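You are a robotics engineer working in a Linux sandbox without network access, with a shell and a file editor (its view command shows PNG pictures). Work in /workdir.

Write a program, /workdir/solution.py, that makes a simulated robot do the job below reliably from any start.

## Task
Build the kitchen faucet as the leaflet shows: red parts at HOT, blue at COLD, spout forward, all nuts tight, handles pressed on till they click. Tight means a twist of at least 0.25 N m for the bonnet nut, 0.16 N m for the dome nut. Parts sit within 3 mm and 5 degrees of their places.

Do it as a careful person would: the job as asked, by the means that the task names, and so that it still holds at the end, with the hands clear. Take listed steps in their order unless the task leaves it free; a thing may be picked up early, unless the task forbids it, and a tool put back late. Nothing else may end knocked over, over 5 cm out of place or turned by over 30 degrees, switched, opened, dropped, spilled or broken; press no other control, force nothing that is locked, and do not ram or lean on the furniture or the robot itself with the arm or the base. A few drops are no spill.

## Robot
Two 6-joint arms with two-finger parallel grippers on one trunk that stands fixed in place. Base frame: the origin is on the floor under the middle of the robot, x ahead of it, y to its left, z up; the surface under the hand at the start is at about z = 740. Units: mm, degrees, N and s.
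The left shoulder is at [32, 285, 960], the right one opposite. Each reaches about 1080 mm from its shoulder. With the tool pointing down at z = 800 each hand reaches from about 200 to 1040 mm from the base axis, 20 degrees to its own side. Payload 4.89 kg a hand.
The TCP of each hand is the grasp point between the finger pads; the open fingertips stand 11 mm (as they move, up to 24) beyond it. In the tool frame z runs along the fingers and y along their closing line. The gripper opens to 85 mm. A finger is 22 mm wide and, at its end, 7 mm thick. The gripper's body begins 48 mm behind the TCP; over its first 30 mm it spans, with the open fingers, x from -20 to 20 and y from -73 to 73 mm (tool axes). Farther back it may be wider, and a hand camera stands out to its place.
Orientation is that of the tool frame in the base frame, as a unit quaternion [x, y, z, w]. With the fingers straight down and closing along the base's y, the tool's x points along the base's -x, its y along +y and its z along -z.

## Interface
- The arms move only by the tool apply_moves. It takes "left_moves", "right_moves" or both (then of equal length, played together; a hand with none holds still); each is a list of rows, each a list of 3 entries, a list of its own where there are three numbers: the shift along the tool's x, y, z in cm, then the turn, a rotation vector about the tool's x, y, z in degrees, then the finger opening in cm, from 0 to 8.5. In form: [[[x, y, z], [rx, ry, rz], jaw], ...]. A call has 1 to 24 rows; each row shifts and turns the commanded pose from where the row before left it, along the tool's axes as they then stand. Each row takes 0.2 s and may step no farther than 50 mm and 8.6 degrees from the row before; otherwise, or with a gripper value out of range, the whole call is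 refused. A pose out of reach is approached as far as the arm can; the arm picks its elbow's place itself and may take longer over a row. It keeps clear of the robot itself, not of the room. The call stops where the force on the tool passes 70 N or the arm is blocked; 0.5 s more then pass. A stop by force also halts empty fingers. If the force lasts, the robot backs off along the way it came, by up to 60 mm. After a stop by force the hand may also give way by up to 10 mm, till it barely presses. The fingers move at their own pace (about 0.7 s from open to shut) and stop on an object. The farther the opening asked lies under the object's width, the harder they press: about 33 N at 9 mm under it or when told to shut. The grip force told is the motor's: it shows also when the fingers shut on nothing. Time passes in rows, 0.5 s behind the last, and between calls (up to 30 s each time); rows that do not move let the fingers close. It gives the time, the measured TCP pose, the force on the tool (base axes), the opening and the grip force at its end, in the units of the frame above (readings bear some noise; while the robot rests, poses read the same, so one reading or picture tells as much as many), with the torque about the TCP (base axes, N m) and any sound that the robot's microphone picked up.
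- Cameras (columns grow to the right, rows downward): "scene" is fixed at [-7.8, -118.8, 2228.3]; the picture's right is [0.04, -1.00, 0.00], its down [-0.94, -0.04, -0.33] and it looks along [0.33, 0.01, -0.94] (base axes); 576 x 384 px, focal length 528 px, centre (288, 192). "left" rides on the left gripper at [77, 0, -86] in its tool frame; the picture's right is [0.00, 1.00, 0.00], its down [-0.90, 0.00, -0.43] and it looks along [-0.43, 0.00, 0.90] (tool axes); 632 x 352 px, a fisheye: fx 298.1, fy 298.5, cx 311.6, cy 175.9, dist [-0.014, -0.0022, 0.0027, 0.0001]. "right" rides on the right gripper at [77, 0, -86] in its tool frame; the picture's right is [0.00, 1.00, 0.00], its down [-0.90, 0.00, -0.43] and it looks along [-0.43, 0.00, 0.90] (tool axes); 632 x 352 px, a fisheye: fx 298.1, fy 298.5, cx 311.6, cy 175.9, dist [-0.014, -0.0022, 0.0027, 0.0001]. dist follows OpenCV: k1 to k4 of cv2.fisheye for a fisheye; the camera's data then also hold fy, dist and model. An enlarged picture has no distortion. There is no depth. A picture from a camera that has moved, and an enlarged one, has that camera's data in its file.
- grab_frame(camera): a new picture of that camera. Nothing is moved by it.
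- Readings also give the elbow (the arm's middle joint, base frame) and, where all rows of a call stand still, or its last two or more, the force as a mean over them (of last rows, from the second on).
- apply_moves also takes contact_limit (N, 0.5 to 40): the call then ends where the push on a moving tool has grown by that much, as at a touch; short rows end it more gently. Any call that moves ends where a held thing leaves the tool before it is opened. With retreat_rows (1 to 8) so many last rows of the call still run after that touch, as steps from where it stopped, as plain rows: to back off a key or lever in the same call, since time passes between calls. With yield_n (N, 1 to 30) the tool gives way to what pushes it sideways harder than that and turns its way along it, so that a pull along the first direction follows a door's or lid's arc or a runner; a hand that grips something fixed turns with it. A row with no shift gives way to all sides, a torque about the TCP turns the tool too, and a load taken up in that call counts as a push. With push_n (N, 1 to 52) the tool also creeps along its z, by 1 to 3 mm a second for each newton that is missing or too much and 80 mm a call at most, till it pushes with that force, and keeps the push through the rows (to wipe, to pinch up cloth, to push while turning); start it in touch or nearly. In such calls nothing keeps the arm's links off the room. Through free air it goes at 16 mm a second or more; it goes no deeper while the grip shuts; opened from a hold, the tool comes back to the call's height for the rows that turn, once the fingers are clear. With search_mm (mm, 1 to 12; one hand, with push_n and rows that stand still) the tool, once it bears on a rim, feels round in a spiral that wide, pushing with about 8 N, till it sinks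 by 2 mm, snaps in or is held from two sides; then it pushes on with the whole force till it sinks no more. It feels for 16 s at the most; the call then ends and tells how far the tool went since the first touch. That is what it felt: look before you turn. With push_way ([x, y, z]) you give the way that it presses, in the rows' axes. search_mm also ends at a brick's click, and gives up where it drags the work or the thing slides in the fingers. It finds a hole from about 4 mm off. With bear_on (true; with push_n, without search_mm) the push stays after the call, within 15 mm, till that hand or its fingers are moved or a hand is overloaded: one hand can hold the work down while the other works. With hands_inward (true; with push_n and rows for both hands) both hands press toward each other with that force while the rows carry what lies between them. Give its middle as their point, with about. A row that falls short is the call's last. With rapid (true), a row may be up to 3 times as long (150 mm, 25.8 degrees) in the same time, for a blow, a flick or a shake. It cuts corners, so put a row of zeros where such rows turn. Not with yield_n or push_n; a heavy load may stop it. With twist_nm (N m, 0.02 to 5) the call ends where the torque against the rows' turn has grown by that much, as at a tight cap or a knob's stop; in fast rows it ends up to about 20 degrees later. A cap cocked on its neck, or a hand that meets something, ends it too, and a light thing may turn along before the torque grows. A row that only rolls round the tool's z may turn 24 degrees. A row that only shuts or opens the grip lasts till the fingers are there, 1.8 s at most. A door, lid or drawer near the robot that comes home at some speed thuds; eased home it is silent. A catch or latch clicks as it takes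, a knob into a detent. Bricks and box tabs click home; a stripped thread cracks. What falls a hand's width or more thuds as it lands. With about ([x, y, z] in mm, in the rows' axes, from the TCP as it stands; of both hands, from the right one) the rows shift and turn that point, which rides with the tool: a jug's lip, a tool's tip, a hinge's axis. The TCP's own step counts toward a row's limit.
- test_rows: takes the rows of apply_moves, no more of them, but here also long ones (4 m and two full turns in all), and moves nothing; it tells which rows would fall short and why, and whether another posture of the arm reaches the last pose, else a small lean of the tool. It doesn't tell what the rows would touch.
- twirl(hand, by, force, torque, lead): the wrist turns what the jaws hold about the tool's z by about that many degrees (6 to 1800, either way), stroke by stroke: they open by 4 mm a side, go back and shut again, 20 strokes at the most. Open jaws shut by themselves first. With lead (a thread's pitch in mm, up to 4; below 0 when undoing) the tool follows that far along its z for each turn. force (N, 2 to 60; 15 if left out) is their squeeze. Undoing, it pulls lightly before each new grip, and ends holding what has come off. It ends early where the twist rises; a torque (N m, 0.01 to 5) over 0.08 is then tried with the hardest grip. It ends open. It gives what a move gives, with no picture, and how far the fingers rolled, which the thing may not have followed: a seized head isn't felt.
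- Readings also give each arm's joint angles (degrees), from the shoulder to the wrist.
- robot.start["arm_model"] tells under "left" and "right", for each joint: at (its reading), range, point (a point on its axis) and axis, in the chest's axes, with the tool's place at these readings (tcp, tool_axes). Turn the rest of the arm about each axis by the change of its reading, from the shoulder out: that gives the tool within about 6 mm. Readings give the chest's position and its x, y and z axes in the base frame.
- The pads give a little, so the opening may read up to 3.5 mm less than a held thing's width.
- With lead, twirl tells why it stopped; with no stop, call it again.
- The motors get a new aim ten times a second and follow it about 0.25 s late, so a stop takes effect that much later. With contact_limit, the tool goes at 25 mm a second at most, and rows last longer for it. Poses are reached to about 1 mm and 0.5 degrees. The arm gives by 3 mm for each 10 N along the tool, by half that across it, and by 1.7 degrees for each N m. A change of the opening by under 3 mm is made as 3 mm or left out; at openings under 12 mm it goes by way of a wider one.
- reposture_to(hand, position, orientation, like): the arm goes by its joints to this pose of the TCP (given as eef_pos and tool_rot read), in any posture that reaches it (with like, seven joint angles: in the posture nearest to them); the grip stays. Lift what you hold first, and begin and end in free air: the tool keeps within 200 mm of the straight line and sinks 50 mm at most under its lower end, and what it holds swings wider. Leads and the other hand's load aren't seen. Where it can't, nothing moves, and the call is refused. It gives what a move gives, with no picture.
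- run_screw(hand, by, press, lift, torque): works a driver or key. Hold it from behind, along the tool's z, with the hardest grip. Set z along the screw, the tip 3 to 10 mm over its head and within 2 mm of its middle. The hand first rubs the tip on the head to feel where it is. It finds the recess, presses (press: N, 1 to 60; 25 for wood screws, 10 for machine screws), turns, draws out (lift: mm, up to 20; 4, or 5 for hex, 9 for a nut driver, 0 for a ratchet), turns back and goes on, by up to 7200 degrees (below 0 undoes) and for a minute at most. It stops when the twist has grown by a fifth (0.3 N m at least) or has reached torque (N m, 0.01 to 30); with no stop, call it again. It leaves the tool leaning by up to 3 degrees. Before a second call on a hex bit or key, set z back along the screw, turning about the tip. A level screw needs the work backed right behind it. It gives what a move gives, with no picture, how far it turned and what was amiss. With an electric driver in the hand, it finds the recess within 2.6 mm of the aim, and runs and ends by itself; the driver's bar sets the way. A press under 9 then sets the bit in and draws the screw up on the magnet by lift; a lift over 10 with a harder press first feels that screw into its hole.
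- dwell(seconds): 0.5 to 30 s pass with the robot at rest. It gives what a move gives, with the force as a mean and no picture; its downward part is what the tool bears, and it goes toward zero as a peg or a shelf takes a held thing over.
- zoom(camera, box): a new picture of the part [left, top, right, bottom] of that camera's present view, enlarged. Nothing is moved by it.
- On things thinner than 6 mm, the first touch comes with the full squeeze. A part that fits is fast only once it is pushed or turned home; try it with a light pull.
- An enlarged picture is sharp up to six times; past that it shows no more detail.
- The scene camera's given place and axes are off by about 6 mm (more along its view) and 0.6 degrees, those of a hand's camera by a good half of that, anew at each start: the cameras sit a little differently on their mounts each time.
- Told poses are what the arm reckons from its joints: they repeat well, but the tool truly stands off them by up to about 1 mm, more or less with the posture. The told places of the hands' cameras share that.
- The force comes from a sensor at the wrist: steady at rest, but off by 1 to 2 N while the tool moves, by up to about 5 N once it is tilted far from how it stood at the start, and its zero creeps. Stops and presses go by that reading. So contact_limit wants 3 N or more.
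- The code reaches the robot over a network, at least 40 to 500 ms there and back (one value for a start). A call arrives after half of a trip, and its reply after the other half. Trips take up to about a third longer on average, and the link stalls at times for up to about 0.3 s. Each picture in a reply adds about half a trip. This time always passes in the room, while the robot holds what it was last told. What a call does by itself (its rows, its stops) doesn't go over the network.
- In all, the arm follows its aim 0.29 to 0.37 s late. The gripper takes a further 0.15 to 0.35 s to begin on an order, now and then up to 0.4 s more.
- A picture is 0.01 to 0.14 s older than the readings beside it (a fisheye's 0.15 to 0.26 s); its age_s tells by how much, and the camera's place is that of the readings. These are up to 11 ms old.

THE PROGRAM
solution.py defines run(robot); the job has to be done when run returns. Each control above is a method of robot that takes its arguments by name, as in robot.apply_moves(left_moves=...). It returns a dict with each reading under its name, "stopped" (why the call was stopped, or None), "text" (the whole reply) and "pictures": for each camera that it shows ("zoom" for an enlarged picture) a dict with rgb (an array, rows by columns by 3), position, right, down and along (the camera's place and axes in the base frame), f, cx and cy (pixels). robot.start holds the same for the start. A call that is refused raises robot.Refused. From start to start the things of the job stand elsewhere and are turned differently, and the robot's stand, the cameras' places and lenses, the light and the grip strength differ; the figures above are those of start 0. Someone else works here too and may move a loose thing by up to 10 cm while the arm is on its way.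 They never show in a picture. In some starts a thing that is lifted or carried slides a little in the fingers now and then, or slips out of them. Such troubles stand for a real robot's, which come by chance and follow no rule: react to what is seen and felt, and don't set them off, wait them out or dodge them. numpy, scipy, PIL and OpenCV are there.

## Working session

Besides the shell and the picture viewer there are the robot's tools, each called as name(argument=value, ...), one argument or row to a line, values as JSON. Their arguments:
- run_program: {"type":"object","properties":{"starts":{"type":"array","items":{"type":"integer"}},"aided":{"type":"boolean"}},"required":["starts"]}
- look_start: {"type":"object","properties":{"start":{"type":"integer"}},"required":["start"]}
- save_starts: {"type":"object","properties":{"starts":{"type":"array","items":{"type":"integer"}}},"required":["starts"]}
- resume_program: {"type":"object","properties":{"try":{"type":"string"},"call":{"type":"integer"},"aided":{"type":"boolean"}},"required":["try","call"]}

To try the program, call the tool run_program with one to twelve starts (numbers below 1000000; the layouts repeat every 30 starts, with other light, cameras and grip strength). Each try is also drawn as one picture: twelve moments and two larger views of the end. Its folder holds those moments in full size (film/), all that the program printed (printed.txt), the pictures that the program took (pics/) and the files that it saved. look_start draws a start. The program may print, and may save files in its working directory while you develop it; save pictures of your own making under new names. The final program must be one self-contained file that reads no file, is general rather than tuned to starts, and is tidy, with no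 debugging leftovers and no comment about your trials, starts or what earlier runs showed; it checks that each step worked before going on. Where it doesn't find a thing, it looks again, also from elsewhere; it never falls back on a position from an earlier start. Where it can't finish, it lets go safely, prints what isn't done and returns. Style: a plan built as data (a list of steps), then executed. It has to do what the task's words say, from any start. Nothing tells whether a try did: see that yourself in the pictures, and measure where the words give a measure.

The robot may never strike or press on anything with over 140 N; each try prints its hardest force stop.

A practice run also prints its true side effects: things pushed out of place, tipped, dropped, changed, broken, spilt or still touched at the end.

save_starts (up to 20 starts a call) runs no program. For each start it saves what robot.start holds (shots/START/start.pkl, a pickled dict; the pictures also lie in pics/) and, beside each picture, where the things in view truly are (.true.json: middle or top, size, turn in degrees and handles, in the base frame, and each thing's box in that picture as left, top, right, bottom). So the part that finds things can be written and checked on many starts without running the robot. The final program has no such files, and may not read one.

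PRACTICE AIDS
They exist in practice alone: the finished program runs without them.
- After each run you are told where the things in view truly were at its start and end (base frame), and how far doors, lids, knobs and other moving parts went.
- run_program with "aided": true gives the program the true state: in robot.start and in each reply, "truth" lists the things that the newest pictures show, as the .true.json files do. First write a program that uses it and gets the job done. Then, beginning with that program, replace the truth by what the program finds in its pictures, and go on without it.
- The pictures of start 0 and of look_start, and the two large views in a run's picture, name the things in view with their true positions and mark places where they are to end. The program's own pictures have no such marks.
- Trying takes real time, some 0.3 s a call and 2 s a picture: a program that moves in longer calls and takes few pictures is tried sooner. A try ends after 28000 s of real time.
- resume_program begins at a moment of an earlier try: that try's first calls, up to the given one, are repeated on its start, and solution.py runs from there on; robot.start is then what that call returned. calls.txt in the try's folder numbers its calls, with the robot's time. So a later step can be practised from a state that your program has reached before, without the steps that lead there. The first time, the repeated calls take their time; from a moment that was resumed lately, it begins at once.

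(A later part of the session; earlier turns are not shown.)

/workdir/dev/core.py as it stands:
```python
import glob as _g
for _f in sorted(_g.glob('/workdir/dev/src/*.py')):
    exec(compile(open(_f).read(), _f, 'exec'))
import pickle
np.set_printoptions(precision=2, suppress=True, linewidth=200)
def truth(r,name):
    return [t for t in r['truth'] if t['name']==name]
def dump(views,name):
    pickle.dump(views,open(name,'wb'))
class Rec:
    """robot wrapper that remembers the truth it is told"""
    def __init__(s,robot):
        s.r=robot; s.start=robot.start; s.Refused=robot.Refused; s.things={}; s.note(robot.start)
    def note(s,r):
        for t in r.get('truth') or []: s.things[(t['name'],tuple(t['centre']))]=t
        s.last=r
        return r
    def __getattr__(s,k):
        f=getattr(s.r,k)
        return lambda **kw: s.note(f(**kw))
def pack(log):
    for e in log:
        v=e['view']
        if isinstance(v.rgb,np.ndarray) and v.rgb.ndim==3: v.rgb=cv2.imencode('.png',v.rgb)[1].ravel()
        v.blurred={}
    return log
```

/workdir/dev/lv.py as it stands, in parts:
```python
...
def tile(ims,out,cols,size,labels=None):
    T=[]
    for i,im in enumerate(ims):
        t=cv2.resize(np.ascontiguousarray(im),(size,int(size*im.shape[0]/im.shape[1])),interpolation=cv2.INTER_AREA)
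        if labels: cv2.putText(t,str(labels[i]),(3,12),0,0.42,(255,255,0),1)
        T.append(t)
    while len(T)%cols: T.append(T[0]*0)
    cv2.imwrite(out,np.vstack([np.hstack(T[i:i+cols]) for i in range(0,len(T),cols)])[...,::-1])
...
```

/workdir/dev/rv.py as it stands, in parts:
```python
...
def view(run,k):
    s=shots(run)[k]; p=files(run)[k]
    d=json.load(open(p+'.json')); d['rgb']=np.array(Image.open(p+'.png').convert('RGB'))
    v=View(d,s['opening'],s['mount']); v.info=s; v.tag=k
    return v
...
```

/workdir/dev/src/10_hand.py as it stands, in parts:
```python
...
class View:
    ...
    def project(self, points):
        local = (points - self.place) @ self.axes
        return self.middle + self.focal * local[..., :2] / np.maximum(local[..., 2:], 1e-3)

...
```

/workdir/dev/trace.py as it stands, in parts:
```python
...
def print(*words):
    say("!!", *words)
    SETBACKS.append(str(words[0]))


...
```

```bash
cd /workdir; cat dev/trace.py; tail -14 runs/029_start157/moves.txt | cut -c1-500
```

```text
# ---------------------------------------------------------------- development trace
import os, pickle, resource, time, traceback
np.set_printoptions(precision=1, suppress=True, linewidth=250)
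NOW = {"t": 0.0, "calls": 0, "truth": {}, "pics": 0}
SHOTS, RESUME, STOP = [], None, 99


LOG, MOVES = open("log.txt", "w"), open("moves.txt", "w")
_print, SETBACKS = print, []


def say(*words):
    _print(f"[{NOW['t']:.0f}s c{NOW['calls']}]", *words, flush=True, file=LOG)


def print(*words):
    say("!!", *words)
    SETBACKS.append(str(words[0]))


def show(p):
    return f"{p.place} tilt {p.tilt:.1f} m {p.match:.2f}"


def true_near(name, place):
    ts = NOW["truth"].get(name, [])
    if not ts:
        return ""
    t = min(ts, key=lambda t: gap(t["centre"], place))
    return f"true {t['centre']} tilt {t['tilt']}"


class Traced:
    def __init__(self, robot):
        self.robot, self.start, self.Refused = robot, robot.start, robot.Refused

    def __getattr__(self, name):
        def call(**kw):
            NOW["calls"] += 1
            try:
                r = getattr(self.robot, name)(**kw)
            except self.robot.Refused as e:
                say("REFUSED", name, str(e)[:200]); raise
            NOW["t"] = r.get("time_s", NOW["t"]) or NOW["t"]
            for hand in getattr(NOW.get("job"), "hands", []):
                rows = kw.get(hand.name + "_moves")
                if name == "apply_moves" and rows or name == "twirl" and kw["hand"] == hand.name:
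                    sent = hand.aim
                    for row in rows or []:
                        sent = sent.carrying(Pose(10 * np.array(row[0]), turn(row[1])))
                    _print(NOW["calls"], r["time_s"], hand.name, len(rows or []), "aim", sent.place, "off", r[hand.name + "_eef_pos"] - sent.place,
                           "jaw", round(hand.jaw, 1), r[hand.name + "_opening"], "F", r[hand.name + "_wrist_force"], r[hand.name + "_grasp_force"],
                           {k: v for k, v in kw.items() if "moves" not in k} or "", (r["stopped"] or "")[:70], file=MOVES, flush=True)
            if r.get("truth"):
                seen = {}
                for t in r["truth"]:
                    seen.setdefault(t["name"], []).append(t)
                NOW["truth"].update(seen)
            if name == "test_rows" and "fall short" in r["text"]:
                say("   test:", r["text"][:170])
            elif name == "twirl" or r.get("stopped") and "force on the tool changed" not in r["stopped"]:
                say("   stop:", name, str(r["stopped"])[:170], *[l for l in r["text"].split("\n") if l.startswith(("fingers rolled", "strokes"))])
            for line in r["text"].split("\n"):
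                if line.startswith("heard"):
                    say("   ", line)
            return r
        return call


def trace(owner, name, report):
    get = owner.get if isinstance(owner, dict) else lambda k: owner.__dict__[k]
    inner = get(name)
    static = isinstance(inner, staticmethod)
    f = inner.__func__ if static else inner

    def outer(*a, **k):
        t = time.process_time()
        r = f(*a, **k)
        text = report(r, *a, **k)
        if text:
            say(text, f"(cpu {time.process_time() - t:.0f})" if time.process_time() - t > 8 else "")
        return r
    if isinstance(owner, dict):
        owner[name] = outer
    else:
        setattr(owner, name, staticmethod(outer) if static else outer)


def shot(view, hand, point, radius):
    view.tag = len(SHOTS)
    _print(NOW["calls"], "view", view.tag, hand.name, "place", view.tool_place, "aim", hand.aim.place, file=MOVES, flush=True)
    SHOTS.append(dict(call=NOW["calls"], hand=hand.name, mount=hand.mount, opening=view.opening, point=point,
                      held=hand.load and (hand.load.name, hand.held.place, hand.held.axes)))


def tags(views):
    return "v" + ",".join(str(v.tag) for v in views)


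G = globals()
trace(Hand, "look", shot)
trace(G, "solve_mount", lambda r, s: f"  mount {np.round(r * 100)} from {len(s)}")
trace(Room, "read_parts", lambda r, room, c: "  chart " + " ".join(f"{k}{p.place[:2]}{p.match:.2f}" for k, p in room.furniture.items()) + " | " + " ".join(
    f"{t.part.name.replace(' ', '_') if t.part else 'STRAY'}{t.pose.place[:2].round()}{t.pose.match:.2f}" for t in room.loose))
trace(Job, "inspect", lambda r, j, part, g, *a: f"  inspect {show(r[0])} {true_near(part.name, r[0].place)}")
trace(Job, "straddle", lambda r, j, th, v, o: f"  straddle {r.hand.name} {show(th.pose)} tool {r.hand.place} yaw {yaw_of(r.hand.axes):.0f} tilt {angle_between(r.hand.pose.axis, -UP):.0f} jaw {r.hand.jaw:.0f} v{len(SHOTS) - 1}")
trace(Job, "grasp", lambda r, j, *a: f"  grasp open {r.opening} held {r.held.place} m {r.held.match:.2f} slant {angle_between(r.held.axis, -UP):.0f} able {[h.name for h in j.able]}")
trace(Job, "set_down", lambda r, j, h: f"  set down {show(j.room.loose[-1].pose)} tool tilt {angle_between(h.pose.axis, -UP):.0f} yaw {yaw_of(h.axes):.0f}")
trace(Job, "sight_seat", lambda r, j, h, f: f"  seat {j.room.seats[f.seat]} yaw {yaw_of(h.axes):.0f} v{len(SHOTS) - 1}")
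trace(Job, "watch", lambda r, j, h: f"   watch {show(r)} held {h.held.place} v{len(SHOTS) - 1}")
trace(Job, "lower", lambda r, j, h, level: f"  lower {'ok' if r else 'STUCK'} {h.load_pose.place}")
trace(Job, "sits", lambda r, j, f, level: f"  sits {r} {true_near(f.part.name, j.room.seats[f.seat])}")
trace(G, "fit_pose", lambda r, s, p, v: f"   fit {show(r)} {tags(v)}")
trace(G, "fit_swing", lambda r, p, v: f"   swing {show(r)} off {heading(p.local(r.apply(tube_point(140)))):.1f} {tags(v)}")
trace(G, "fit_fixture", lambda r, f, v: f"   fixture {show(r)} moved {gap(r.place, f.pose.place):.1f} {tags(v)}")
import sys
trace(G, "judged", lambda r, part, p, v: sys._getframe(2).f_code.co_name in ("sits",) and f"   {sys._getframe(2).f_code.co_name}? {show(r)} raw {p.match:.2f} {tags(v)}")
trace(G, "seek", lambda r, s, p, v, *a, **k: sys._getframe(2).f_code.co_name == "straddle" and f"   last {show(r)} moved {gap(r.place, p.place):.1f} {tags(v)}")
trace(Pilot, "approach", lambda r, p, o, *a: None if r else f"  NO OPTION of {len(o)}")
_carry_out, _run = carry_out, run


def carry_out(job, title, *rest):
    NOW["job"], NOW["step"] = job, NOW.get("step", -1) + 1
    if RESUME and NOW["step"] < RESUME["step"]:
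        if rest[0] is Job.mount:
            job.room.mounted.append(rest[1])
        return True
    if RESUME and NOW["step"] == RESUME["step"]:
        for hand, mount, jaw in zip(job.hands, RESUME["mounts"], RESUME["jaws"]):
            hand.mount, hand.jaw = mount, jaw
        job.room.furniture = {k: Pose(*p) for k, p in RESUME["furniture"].items()}
        job.room.seats = RESUME["seats"]
        job.room.ground, job.room.inset = Terrain(RESUME["ground"]), Terrain(RESUME["inset"])
        parts = {p.name: p for p in TURNED_PARTS + (SWING_SPOUT,)}
        job.room.loose = [Thing(parts[n], Pose(p, a)) for n, p, a in RESUME["loose"] if n]
    if NOW["step"] >= STOP:
        return False
    say("==", title)
    with open("states.pkl", "ab") as f:
        room = job.room
        pickle.dump(dict(title=title, step=NOW["step"], ground=room.ground.heights.astype(np.float16) if NOW["step"] == 4 else None,
                         inset=room.inset.heights.astype(np.float16) if NOW["step"] == 4 else None, call=NOW["calls"], mounts=[h.mount for h in job.hands], jaws=[h.jaw for h in job.hands],
                         furniture={k: (p.place, p.axes) for k, p in room.furniture.items()}, seats=dict(room.seats),
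                         loose=[(t.part and t.part.name, t.pose.place, t.pose.axes) for t in room.loose]), f)
    return _carry_out(job, title, *rest)


def run(robot):
    global RESUME
    began = time.time()
    traced = Traced(robot)
    if "arm_model" not in robot.start:
        RESUME = pickle.load(open("/workdir/dev/resume.pkl", "rb"))
        traced.start = {**pickle.load(open("/workdir/shots/0/start.pkl", "rb")), **{k: v for k, v in robot.dwell(seconds=0.5).items() if k != "pictures"}}
        NOW["calls"] = RESUME["call"] + 1
    try:
        _run(traced)
    except Exception:
        say(traceback.format_exc())
        _print(traceback.format_exc()[-700:])
    pickle.dump(SHOTS, open("shots.pkl", "wb"))
    _print(f"{len(SETBACKS) - 1} setbacks; {SETBACKS[-1][:60] if SETBACKS else ''}; real {time.time() - began:.0f} cpu {time.process_time():.0f} MB {resource.getrusage(0).ru_maxrss >> 10}")
1037 1790.2 left 15 aim [354.6  90.6 805.5] off [0.2 1.1 0.2] jaw 31.9 32.4 F [0.7, -3.4, 0.1] 0.0  
1038 view 292 left place [353.7  91.4 805.6] aim [354.8  91.7 805.7]
1039 1791.7 left 1 aim [354.8  91.7 805.7] off [0. 0. 0.] jaw 31.9 32.4 F [0.5, -3.6, 0.1] 0.0  
1040 1792.6 left 1 aim [354.8  91.7 805.7] off [0. 0. 0.] jaw 31.9 32.4 F [0.4, -3.5, -0.2] 0.1  
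1041 1793.7 left 5 aim [329.4 114.6 835. ] off [ 18.5 -16.5 -20.8] jaw 31.9 32.4 F [0.8, -3.3, -0.2] 0.0  
1042 1794.6 left 1 aim [347.9  98.1 814.2] off [ 0.   0.1 -0.1] jaw 31.9 32.4 F [0.7, -3.5, -0.3] 0.0  
1043 1795.5 left 1 aim [347.9  98.1 814.2] off [ 0.   0.1 -0.1] jaw 31.9 32.4 F [0.5, -3.5, -0.2] 0.1  
1044 1796.4 left 5 aim [322.5 121.  843.4] off [ 25.4 -22.8 -29.3] jaw 31.9 32.4 F [0.9, -3.5, -0.4] 0.1  
1045 1797.3 left 1 aim [347.9  98.2 814.1] off [0. 0. 0.] jaw 31.9 32.4 F [0.8, -3.8, -0.3] 0.1  
1046 1798.2 left 1 aim [347.9  98.2 814.1] off [0. 0. 0.] jaw 31.9 32.4 F [0.7, -3.3, -0.3] 0.1  
1047 1799.1 left 5 aim [322.5 121.1 843.4] off [ 25.4 -22.9 -29.3] jaw 31.9 32.4 F [0.8, -3.5, 0.1] 0.1  
1048 1800.0 left 1 aim [347.9  98.2 814.1] off [0. 0. 0.] jaw 31.9 32.4 F [0.6, -3.4, -0.3] 0.0  
1049 1801.0 left 1 aim [347.9  98.2 814.1] off [0. 0. 0.] jaw 31.9 32.4 F [0.7, -3.6, -0.3] 0.1  
1050 1801.9 left 5 aim [322.5 121.1 843.4] off [ 25.4 -22.9 -29.3] jaw 31.9 32.4 F [0.3, -3.6, -0.2] 0.0  
```

```bash
cd /workdir; grep -h -c "fell short" runs/02[0-9]*/log.txt | paste -sd' '; grep "fell short" runs/0[12][0-9]*/log.txt | cut -c1-200 | tail -50
```

```text
0 0 0 0 0 0 0 0 0 0 0 0 0 3 0 0 0 0 0 0 0 0 0 0 0 0 0 0 0 0 0 0 0 0 0 0 0 0 0 0 0 0 0 0 0 0 0 0 0 0 0 0 0 0 2 3 0
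runs/024_start64/log.txt:[1161s c617] !! mount the valve cover at COLD: the right hand fell short
runs/024_start64/log.txt:[1167s c622] !! mount the valve cover at COLD: the right hand fell short
runs/024_start64/log.txt:[1173s c627] !! mount the valve cover at COLD: the right hand fell short
runs/029_start135/log.txt:[2984s c1493] !! mount the swing spout at POST: the right hand fell short
runs/029_start135/log.txt:[2990s c1498] !! mount the swing spout at POST: the right hand fell short
runs/029_start157/log.txt:[1794s c1041] !! mount the swing spout at POST: the left hand fell short
runs/029_start157/log.txt:[1796s c1044] !! mount the swing spout at POST: the left hand fell short
runs/029_start157/log.txt:[1799s c1047] !! mount the swing spout at POST: the left hand fell short
```

```bash
cd /workdir; cat dev/src/20_shapes.py dev/src/25_parts.py
```

```text
# ---------------------------------------------------------------- shapes and their fit to pictures

def directions(count):
    """Unit vectors spread evenly over the sphere, from the top down."""
    z, angles = np.linspace(1, -1, count), 2.39996 * np.arange(count)
    return np.stack([np.sqrt(1 - z ** 2) * np.cos(angles), np.sqrt(1 - z ** 2) * np.sin(angles), z], -1)


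class Shape:
    """A turned part.

    outline: its section as (radius, height), from the foot outward and up.
    circles: the sharp edges and colour borders that show in pictures.
    tube: points (x, y, z, radius) along a pipe that is joined to it; the core is the shape without it.
    blur: how far its edges may show off their places, as they do on a pipe that mirrors what is round it.
    """
    GRAIN = 0.1
    DEPTHS = np.concatenate([np.geomspace(0.4, 8, 10), np.arange(10.5, 60, 2.7)])

    def __init__(self, outline, circles, tube=(), spacing=2.0):
        self.outline = np.array(outline, float)
        self.circles, self.spacing = circles, spacing
        self.radius, self.height = self.outline.max(0)
        section = np.zeros((int(self.height / self.GRAIN) + 3, int(self.radius / self.GRAIN) + 3), np.uint8)
        cv2.fillPoly(section, [np.round(self.outline / self.GRAIN + [0, 1]).astype(np.int32)], 1)
        self.section = cv2.erode(section, np.ones((5, 5))) > 0
        self.tube = np.array(tube, float).reshape(-1, 4)
        self.core, self.blur = (Shape(outline, circles), 1.2) if tube else (self, 0.0)
        self.skeleton = np.vstack([[0, 0, self.height / 2], subdivided(self.tube, 8.0)[:, :3]])
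        self.middle = (self.skeleton.min(0) + self.skeleton.max(0)) / 2
        self.size = float(np.linalg.norm(self.surface(3.0) - self.middle, axis=-1).max())

    @functools.cache
    def surface(self, step):
        """Points all over the shape, about a step apart."""
        def turned(section):
            return circle_points(subdivided(np.array(section), step), int(2 * np.pi * np.max(section, 0)[0] / step))

        return np.vstack([turned([*self.outline, self.outline[0]])] + [
            a[:3] + turned([(a[3], 0), (b[3], np.linalg.norm((b - a)[:3]))]) @ swing(UP, (b - a)[:3]).T
            for a, b in zip(self.tube, self.tube[1:])])

    def contains(self, points):
        rows = np.clip(points[..., 2] / self.GRAIN + 1, 0, self.section.shape[0] - 1).astype(int)
        columns = np.hypot(points[..., 0], points[..., 1]) / self.GRAIN
        inside = self.section[rows, np.minimum(columns, self.section.shape[1] - 1).astype(int)]
        for a, b in zip(self.tube, self.tube[1:]):
            share = np.clip((points - a[:3]) @ (b - a)[:3] / np.sum((b - a)[:3] ** 2), 0, 1)[..., None]
            nearest = a + share * (b - a)
            inside |= np.linalg.norm(points - nearest[..., :3], axis=-1) < nearest[..., 3] - 0.7
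        return inside

    def hides(self, points, eye):
        sight = points[:, None] + unit(eye - points)[:, None] * self.DEPTHS[:, None]
        return self.contains(sight).any(1)

    def edges(self, eye):
        """Points and tangents of the edges that show from a place, all in the shape's axes."""
        points = [circle_points([(r, z)], max(16, int(2 * np.pi * r / self.spacing))) for r, z in self.circles]
        tangents = [unit(np.cross(UP, circle)) for circle in points]
        walls = [(np.array([0, 0, a[1], a[0]]), np.array([0, 0, b[1], b[0]]))
                 for a, b in zip(self.outline, self.outline[1:]) if b[1] - a[1] > 2.5 and a[0] == b[0]]
        for a, b in walls + list(zip(self.tube, self.tube[1:])):
            along = unit((b - a)[:3])
            count = max(1, int(np.linalg.norm((b - a)[:3]) / self.spacing))
            core = a + (b - a) * ((np.arange(count) + 0.5) / count)[:, None]
            toward = eye - core[0, :3]
            toward -= along * (toward @ along)
            sine = core[:, 3:] / max(np.linalg.norm(toward), 1e-6)
            if sine.max() < 0.9:
                for way in (1, -1):
                    outward = sine * unit(toward) + way * np.sqrt(1 - sine ** 2) * np.cross(along, unit(toward))
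                    points.append(core[:, :3] + core[:, 3:] * outward)
                    tangents.append(np.tile(along, (count, 1)))
        points, tangents = np.concatenate(points), np.concatenate(tangents)
        shown = ~self.hides(points, eye)
        return points[shown], tangents[shown]


def finger_boxes(opening):
    """The gripper as boxes (low corner, high corner) in the tool's axes."""
    tip, half = tip_length(opening), opening / 2
    right = [([-11.5, half, tip - 40], [11.5, half + 7.5, tip]),
             ([-11.5, half + 7, tip - 45], [11.5, half + 15.5, tip - 7]),
             ([-19.5, half + 4, -60], [19.5, min(half + 30, 73), tip - 36])]
    left = [([a[0], -b[1], a[2]], [b[0], -a[1], b[2]]) for a, b in right]
    return np.array(right + left + [([-38, -64, -110], [30, 64, -50])])


def shown_in(view, points, shape, margin=1.0):
    """Which points of a shape lie in the picture, and neither behind the gripper nor behind another thing."""
    pixels = view.project(points)
    shown = np.all((pixels > 3) & (pixels < np.array(view.rgb.shape[1::-1]) - 4), axis=-1)
    eye = (view.place - view.tool_place) @ view.tool_axes
    rays = (points - view.place) @ view.tool_axes
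    rays = np.where(np.abs(rays) < 1e-6, 1e-6, rays)
    for low, high in finger_boxes(view.opening):
        a, b = (low - margin - eye) / rays, (high + margin - eye) / rays
        enter, leave = np.minimum(a, b).max(-1), np.maximum(a, b).min(-1)
        shown &= ~((enter < leave) & (enter < 1) & (leave > 0))
    for screen in view.screens:
        if screen.shape.core is not shape.core:
            shown &= ~screen.shape.core.hides(screen.pose.local(points), screen.pose.local(view.place))
    return shown


def shown_edges(shape, pose, view):
    points, tangents = shape.edges(pose.local(view.place))
    points, tangents = pose.apply(points), tangents @ pose.axes.T
    shown = shown_in(view, points, shape)
    return points[shown], tangents[shown]


def edge_strength(change, grain):
    change = np.maximum(change - 1.5 * grain, 0)
    return change / (change + 0.3)


def edge_profiles(shape, pose, views, offsets):
    """Edge strength across every shown edge point, and how each point moves with a twist of the pose."""
    strengths, slopes = [], []
    step = offsets[1] - offsets[0]
    for view in views:
        points, tangents = shown_edges(shape, pose, view)
        if not len(points):
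            continue
        across = unit(np.cross(tangents, points - view.place))
        pixel = np.linalg.norm(pose.place - view.place) / view.focal
        image, grain = view.smoothed(0.8 * step / pixel)
        lines = points[:, None] + across[:, None] * offsets[:, None]
        colours = sum(sample(image, view.project(lines + shift * pixel * tangents[:, None]))
                      for shift in (-5.0, -2.5, 0.0, 2.5, 5.0)) / 5
        change = np.linalg.norm(np.gradient(colours, axis=1), axis=-1)
        strengths.append(edge_strength(change * max(1.0, pixel / step), grain * max(1.0, step / pixel)))
        slopes.append(np.hstack([across, np.cross(points - pose.place, across)]))
    if not strengths:
        return np.zeros((1, len(offsets))), np.zeros((1, 6))
    return np.concatenate(strengths), np.concatenate(slopes)


@functools.lru_cache(4)
def edge_maps(view, shrink):
    """Edge strength in eight directions over a shrunk picture; smooth shading counts for nothing."""
    image, grain = view.smoothed(0.8 * shrink)
    down, right = np.gradient(cv2.resize(image, None, fx=1 / shrink, fy=1 / shrink), axis=(0, 1))
    changes = np.array([np.linalg.norm(right * np.cos(angle) + down * np.sin(angle), axis=-1)
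                        for angle in np.float32(np.arange(8) * np.pi / 8)])
    strengths = edge_strength(changes - 0.5 * np.roll(changes, 4, 0), grain * shrink)
    return np.pad(strengths - ndimage.grey_opening(strengths, size=(1, 7, 7)), [(0, 0), (1, 1), (1, 1)])


def slides(shape, pose, views, count, reach, rise=0.0, ground=None):
    """The best few distinct shifts of a pose: level within reach, up or down within rise, or resting on a ground."""
    step = max(0.4, (reach + rise) / 16) if reach < 25 else 1.6
    shifts = level_grid([0, 0], reach, reach, step, 0.0).reshape(-1, 3)
    shifts = np.vstack([shifts + UP * z for z in np.linspace(-rise, rise, 2 * int(0.4 * rise / step) + 1)])
    if ground:
        points = pose.apply(shape.surface(4.0))
        points = points[::len(points) // 100 + 1]
        shifts[:, 2] = np.max(ground.under(points + shifts[:, None]) - points[:, 2], 1)
    scores, total = np.zeros(len(shifts)), 0
    for view in views:
        points, tangents = (every[::len(every) // 150 + 1] for every in shown_edges(shape, pose, view))
        shrink = max(1, round(step * view.focal / np.linalg.norm(pose.place - view.place)))
        maps = edge_maps(view, shrink)
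        ways = np.round(heading(view.project(points + tangents) - view.project(points)) / 22.5 + 4).astype(int) % 8
        pixels = np.clip((view.project(points + shifts[:, None]) + 0.5) / shrink + 1, 0, np.array(maps.shape[:0:-1]) - 1)
        scores += maps[ways, pixels[..., 1].astype(int), pixels[..., 0].astype(int)].sum(1)
        total += len(points)
    found = []
    for _ in range(count):
        best = shifts[scores.argmax()]
        found.append(Pose(pose.place + best, pose.axes, float(scores.max()) / max(total, 1)))
        scores[np.linalg.norm(shifts - best, axis=1) < 2.5 * step] = 0
    return found


LEVEL = np.eye(6)[:2]
SHIFT = np.eye(6)[:3]
FREE = np.eye(6)


def refine(shape, pose, views, freedom=LEVEL, windows=(1.2, 0.8, 0.5, 0.35)):
    """Draws a pose onto the nearest edges, moving it only by the twists in freedom.

    Its match is the share of the edge points that are met beyond chance, with all directions counting alike.
    """
    damping = np.diag(np.abs(freedom) @ [0.02, 0.02, 0.02, 20, 20, 20])
    pixel = min(np.linalg.norm(pose.place - view.place) / view.focal for view in views)
    for window in windows:
        window = max(window, 1.2 * pixel, shape.blur)
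        offsets = np.linspace(-3 * window, 3 * window, 31)
        strengths, slopes = edge_profiles(shape, pose, views, offsets)
        peaks = strengths - ndimage.grey_opening(strengths, size=(1, 21))
        peaks *= strengths >= ndimage.maximum_filter1d(strengths, 3, axis=1)
        peaks[:, [0, -1]] = 0
        ways = np.round(heading(slopes) / 30).astype(int) % 6
        slopes, twist, rows = slopes @ freedom.T, np.zeros(len(freedom)), np.arange(len(peaks))
        for _ in range(8):
            pulls = peaks * np.exp(-0.5 * ((offsets - (slopes @ twist)[:, None]) / window) ** 2)
            best = pulls.argmax(1)
            before, on, after = (strengths[rows, np.clip(best + k, 0, 30)] for k in (-1, 0, 1))
            fraction = 0.5 * (after - before) / np.maximum(2 * on - before - after, 1e-6)
            targets = offsets[best] + np.clip(fraction, -0.5, 0.5) * (offsets[1] - offsets[0])
            errors = targets - slopes @ twist
            weights = pulls[rows, best] / (1 + (2 * errors / window) ** 2)
            twist = np.linalg.solve(slopes.T * weights @ slopes + damping, slopes.T * weights @ targets)
        pose = pose.moved(twist @ freedom)
    met = (peaks[rows, best] > 0.2) & (np.abs(errors) < window)
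    weights = 1 / np.maximum(np.bincount(ways)[ways], 4)
    pose.match = float(max(met @ weights / max(weights.sum(), 5.5) - 0.3 * shape.blur, 0) / (1 - 0.4 * shape.blur))
    return pose


def seek(shape, pose, views, reach, rise=0.0, freedom=LEVEL, windows=(1.2, 0.8, 0.5, 0.35)):
    """The best fit of a shape within reach of a pose."""
    return best_of(refine(shape, guess, views, freedom, windows) for guess in slides(shape, pose, views, 3, reach, rise))


# ---------------------------------------------------------------- the parts

WASHER = Shape([(3.9, 0), (9.7, 0), (9.7, 5.9), (3.9, 5.9)], [(3.9, 0), (9.7, 0), (9.7, 5.9), (3.9, 5.9)], spacing=1.2)
CARTRIDGE = Shape(
    [(0, 0), (8.5, 0), (10, 1.5), (10, 14), (13.5, 14), (13.5, 17), (7, 17), (7, 31), (6, 32), (4, 32), (4, 43.5),
     (2.8, 45), (0, 45)],
    [(10, 1.5), (13.5, 14), (13.5, 17), (7, 17), (7, 31), (6, 32), (2.8, 45)], spacing=1.5)
BONNET = Shape([(16.6, 0), (19.5, 0), (19.5, 14), (18.5, 15), (8, 15), (8, 13.5), (15.1, 13.5), (15.1, 1.5)],
               [(19.5, 0), (19.5, 14), (18.5, 15), (8, 15), (8, 13.5), (16.6, 0), (15.1, 1.5)])
COVER = Shape(
    [(22.3, 0), (24.7, 0), (24.7, 31.5), (20.6, 35.5), (7.8, 35.5), (7.8, 31.6), (9, 30.4), (20.8, 30.4), (20.8, 1.5)],
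    [(22.3, 0), (24.7, 0), (24.7, 31.5), (20.6, 35.5), (7.8, 35.5), (9, 30.4), (20.8, 1.5)])
HANDLE = Shape([(6.1, 0), (12, 0), (12, 6), (22.5, 6), (22.5, 22), (18, 26), (0, 26), (0, 13), (4.6, 13), (4.6, 1.5)],
               [(22.5, 6), (22.5, 11), (22.5, 17), (22.5, 22), (12, 26), (6.1, 0), (4.6, 1.5), (12, 0), (12, 6)])
RING = Shape([(11.7, 0), (18, 0), (18, 4), (11.7, 4)], [(11.7, 0), (18, 0), (18, 4), (11.7, 4)])
DOME = Shape([(11.2, 0), (18, 0), (18, 16), (14, 20.5), (8, 22.3), (0, 23), (0, 12), (9.7, 12), (9.7, 1.5)],
             [(18, 0), (18, 16), (11.2, 0), (9.7, 1.5)])
SPOUT = Shape([(12.4, 0), (18.3, 0), (19, 0.7), (19, 29.3), (18.3, 30), (12.4, 30), (11.7, 29.3), (11.7, 0.7)],
              [(11.7, 0.7), (19, 0.7), (19, 29.3), (12.4, 30)],
              tube=[(19, 0, 15.2, 8.2), (45, 0, 16, 8.2), (142.5, 0, 63.2, 8.2), (158, 0, 62.6, 8.2),
                    (163, 0, 60.3, 8.2), (165, 0, 55, 8.2), (165, 0, 43, 8.2), (165, 0, 42.9, 12), (165, 0, 29.5, 12)])
VALVE = Shape([(0, 0), (14.8, 0), (14.8, 22.4), (13.5, 24), (11.8, 24), (10.6, 22.6), (10.6, 4), (0, 4)],
              [(14.8, 22.4), (13.5, 24), (11.8, 24), (10.6, 22.6)], spacing=1.5)
POST = Shape([(0, 0), (11, 0), (11, 36.5), (9.4, 37), (9.4, 46), (8, 48), (0, 48)], [(9.4, 46), (8, 48)], spacing=1.2)
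```

```bash
cd /workdir; grep -n "last \[" runs/029_start135/log.txt | tail -6 | cut -c1-200; grep "last \[" runs/029_start157/log.txt | tail -4| cut -c1-200; grep -B3 "spout is no longer" runs/02[4-9]*/log.txt | grep -E "last|inspect" | cut -c1-200; cat dev/rv.py dev/lv.py | head -90
```

```text
321:[2537s c1273]    last [515.7  -0.5 833.2] tilt 0.0 m 0.85 moved 0.1 v364 
329:[2567s c1292]    last [328.1 129.7 754.6] tilt 0.0 m 0.98 moved 0.2 v369 
342:[2612s c1322]    last [330.3  60.  755.3] tilt 0.0 m 0.92 moved 0.1 v378 
349:[2669s c1341]    last [ 581.4 -374.4  742. ] tilt 11.6 m 1.18 moved 1.2 v382 
364:[2838s c1420]    last [507.1  30.7 810.2] tilt 92.1 m 0.18 moved 0.7 v402 
374:[2977s c1488]    last [512.5  23.4 806.2] tilt 89.9 m 0.28 moved 8.1 v421 
[1498s c858]    last [323.9 123.2 754.7] tilt 0.0 m 0.97 moved 1.1 v243 
[1598s c929]    last [326.3  51.8 754.1] tilt 0.0 m 0.94 moved 0.5 v263 
[1657s c962]    last [ 479.3 -344.   740.3] tilt 3.2 m 1.20 moved 0.9 v272 
[1790s c1038]    last [480.6  35.1 810.2] tilt 98.0 m 0.34 moved 22.1 v292 
runs/024_start66/log.txt-[1227s c747]   inspect [ 579.6 -428.1  756.9] tilt 85.1 m 0.57 true [648.0, -481.0, 755.0] tilt 90 
runs/024_start66/log.txt-[1234s c750]    last [ 579.6 -427.9  756.9] tilt 85.1 m 0.16 moved 0.2 v221 
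runs/024_start66/log.txt-[1436s c900]   inspect [ 579.8 -427.9  757. ] tilt 84.8 m 0.57 true [648.0, -481.0, 755.0] tilt 90 
runs/024_start66/log.txt-[1442s c903]    last [ 579.8 -428.1  757. ] tilt 84.8 m 0.40 moved 0.1 v268 
runs/024_start66/log.txt-[1524s c965]   inspect [ 579.8 -428.1  756.3] tilt 84.7 m 0.57 true [648.0, -481.0, 755.0] tilt 90 
runs/024_start66/log.txt-[1536s c969]    last [ 579.9 -428.6  756.3] tilt 84.7 m 0.36 moved 0.6 v287 
runs/024_start66/log.txt-[1678s c1076]   inspect [ 578.8 -428.9  758.4] tilt 90.4 m 0.62 true [648.0, -481.0, 755.0] tilt 90 
runs/024_start66/log.txt-[1684s c1079]    last [ 578.6 -428.5  758.4] tilt 90.4 m 0.42 moved 0.4 v320 
runs/025_start69/log.txt-[1401s c755]   inspect [ 507.9 -369.   761.8] tilt 92.2 m 0.70 true [421.0, -372.0, 755.0] tilt 90 
runs/025_start69/log.txt-[1412s c758]    last [ 505.3 -368.9  761.8] tilt 92.2 m 0.89 moved 2.6 v212 
runs/026_start78/log.txt-[1056s c631]   inspect [ 411.4 -370.9  777.5] tilt 102.0 m 0.78 true [434.0, -288.0, 762.0] tilt 105 
runs/026_start78/log.txt-[1069s c635]    last [ 412.3 -371.2  777.5] tilt 102.0 m 0.29 moved 0.9 v185 
runs/027_start107/log.txt-[1894s c902]   inspect [ 727.9 -227.   756.7] tilt 90.0 m 0.86 true [642.0, -205.0, 755.0] tilt 90 
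runs/027_start107/log.txt-[1904s c905]    last [ 732.7 -226.6  756.7] tilt 90.0 m 0.50 moved 4.9 v258 
runs/028_start120/log.txt-[2690s c1311]   inspect [550.6 -59.  810.5] tilt 93.4 m 0.88 true [467.0, -40.0, 784.0] tilt 90 (cpu 10)
runs/028_start120/log.txt-[2706s c1314]    last [561.4 -53.1 810.5] tilt 93.4 m 0.03 moved 12.3 v373 
runs/028_start123/log.txt-[2224s c1424]   inspect [ 436.6 -217.8  798.4] tilt 93.1 m 1.00 true [369.0, -169.0, 774.0] tilt 95 (cpu 10)
runs/028_start123/log.txt-[2241s c1428]    last [ 427.1 -209.8  798.4] tilt 93.1 m 0.16 moved 12.5 v403 
runs/029_start130/log.txt-[1310s c663]   inspect [ 452.1 -164.5  795.2] tilt 89.3 m 0.99 true [405.0, -93.0, 774.0] tilt 92 (cpu 10)
runs/029_start130/log.txt-[1328s c667]    last [ 448.9 -158.4  795.2] tilt 89.3 m 0.40 moved 6.9 v192 
runs/029_start130/log.txt-[1440s c729]   inspect [ 451.9 -164.2  795.6] tilt 88.5 m 1.01 true [405.0, -93.0, 774.0] tilt 92 (cpu 10)
runs/029_start130/log.txt-[1459s c733]    last [ 449.8 -159.7  795.6] tilt 88.5 m 0.06 moved 5.0 v211 
runs/029_start135/log.txt-[2828s c1415]    test: right hand would fall short: row 14 (row 14: the arm would meet the other arm; short by 6.0 mm and 0.0 degrees; another posture of the arm reaches the 
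runs/029_start135/log.txt-[2838s c1420]    last [507.1  30.7 810.2] tilt 92.1 m 0.18 moved 0.7 v402 
runs/029_start135/log.txt-[2952s c1483]   inspect [508.   30.1 806.2] tilt 89.9 m 1.06 true [433.0, 72.0, 784.0] tilt 90 (cpu 11)
runs/029_start135/log.txt-[2977s c1488]    last [512.5  23.4 806.2] tilt 89.9 m 0.28 moved 8.1 v421 
runs/029_start157/log.txt-[1774s c1035]   inspect [501.   26.5 810.2] tilt 98.0 m 1.05 true [422.0, 53.0, 784.0] tilt 96 (cpu 12)
runs/029_start157/log.txt-[1790s c1038]    last [480.6  35.1 810.2] tilt 98.0 m 0.34 moved 22.1 v292 
"""views of a traced run"""
import sys, json; sys.path.insert(0,'/workdir/dev')
from lv import *
from PIL import Image
import functools, glob
@functools.cache
def shots(run): return pickle.load(open(f'/workdir/runs/{run}/shots.pkl','rb'))
def states(run):
    out=[]
    with open(f'/workdir/runs/{run}/states.pkl','rb') as f:
        while True:
            try: out.append(pickle.load(f))
            except EOFError: return out
@functools.cache
def files(run): return sorted((f[:-5] for f in glob.glob(f'/workdir/runs/{run}/pics/*_zoom.json')),key=lambda f:int(f.split('/')[-1].split('_')[0]))
def view(run,k):
    s=shots(run)[k]; p=files(run)[k]
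    d=json.load(open(p+'.json')); d['rgb']=np.array(Image.open(p+'.png').convert('RGB'))
    v=View(d,s['opening'],s['mount']); v.info=s; v.tag=k
    return v
def sheet(items,out,cols=4,size=380):
    tile([view(r,k).rgb for r,k in items],out,cols,size,[f'{r[-2:]} v{k}' for r,k in items])
import sys; sys.path.insert(0,'/workdir/dev')
from core import *
def tile(ims,out,cols,size,labels=None):
    T=[]
    for i,im in enumerate(ims):
        t=cv2.resize(np.ascontiguousarray(im),(size,int(size*im.shape[0]/im.shape[1])),interpolation=cv2.INTER_AREA)
        if labels: cv2.putText(t,str(labels[i]),(3,12),0,0.42,(255,255,0),1)
        T.append(t)
    while len(T)%cols: T.append(T[0]*0)
    cv2.imwrite(out,np.vstack([np.hstack(T[i:i+cols]) for i in range(0,len(T),cols)])[...,::-1])
def load(path,M=None):
    log,th=pickle.load(open(path,'rb'))
    for e in log:
        e['view'].blurred={}
        if e['view'].rgb.ndim==1: e['view'].rgb=cv2.imdecode(e['view'].rgb,1)
        if M: e['view'].mount_at(M[e['hand']])
    return log,th
def overlay(view,shape,pose,im=None,col=(255,0,255),rad=1):
    im=view.rgb.copy() if im is None else im
    p,t=shape.edges(pose.local(view.place)); p=pose.apply(p); s=shown_in(view,p,shape)
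    for u in view.project(p[s]): cv2.circle(im,(int(u[0]*16),int(u[1]*16)),int(rad*16),col,-1,cv2.LINE_AA,4)
    return im
```

```bash
cd /workdir; cat > dev/t_last.py <<'EOF'
import sys; sys.path.insert(0,'/workdir/dev')
from rv import *
items=[('029_start135',402),('029_start135',421),('029_start157',292),('029_start130',192),('029_start130',211),('028_start123',403),('028_start120',373),('026_start78',185)]
ims=[]
for r,k in items:
    v=view(r,k); im=v.rgb.copy()
    p=v.project(np.array(v.info['point'])); cv2.circle(im,(int(p[0]),int(p[1])),5,(255,0,255),-1)
    ims.append(im); print(r,k,v.rgb.shape,np.linalg.norm(v.place-v.info['point']),v.focal)
ims=[cv2.resize(i,(480,480)) for i in ims]
tile(ims,'/tmp/a.png',4,480,[f'{r} {k}' for r,k in items])
EOF
python3 dev/t_last.py
```

```text
029_start135 402 (632, 632, 3) 244.01283039057998 875.9
029_start135 421 (632, 632, 3) 257.1928515732675 919.8
029_start157 292 (632, 632, 3) 268.9159171508029 954.5
029_start130 192 (632, 632, 3) 234.0966773040685 844.5
029_start130 211 (632, 632, 3) 249.0495513753255 898.2
028_start123 403 (632, 632, 3) 229.75384411509083 828.7
028_start120 373 (632, 632, 3) 233.08472999209195 840.5
026_start78 185 (632, 632, 3) 243.7326616657467 890.8
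```

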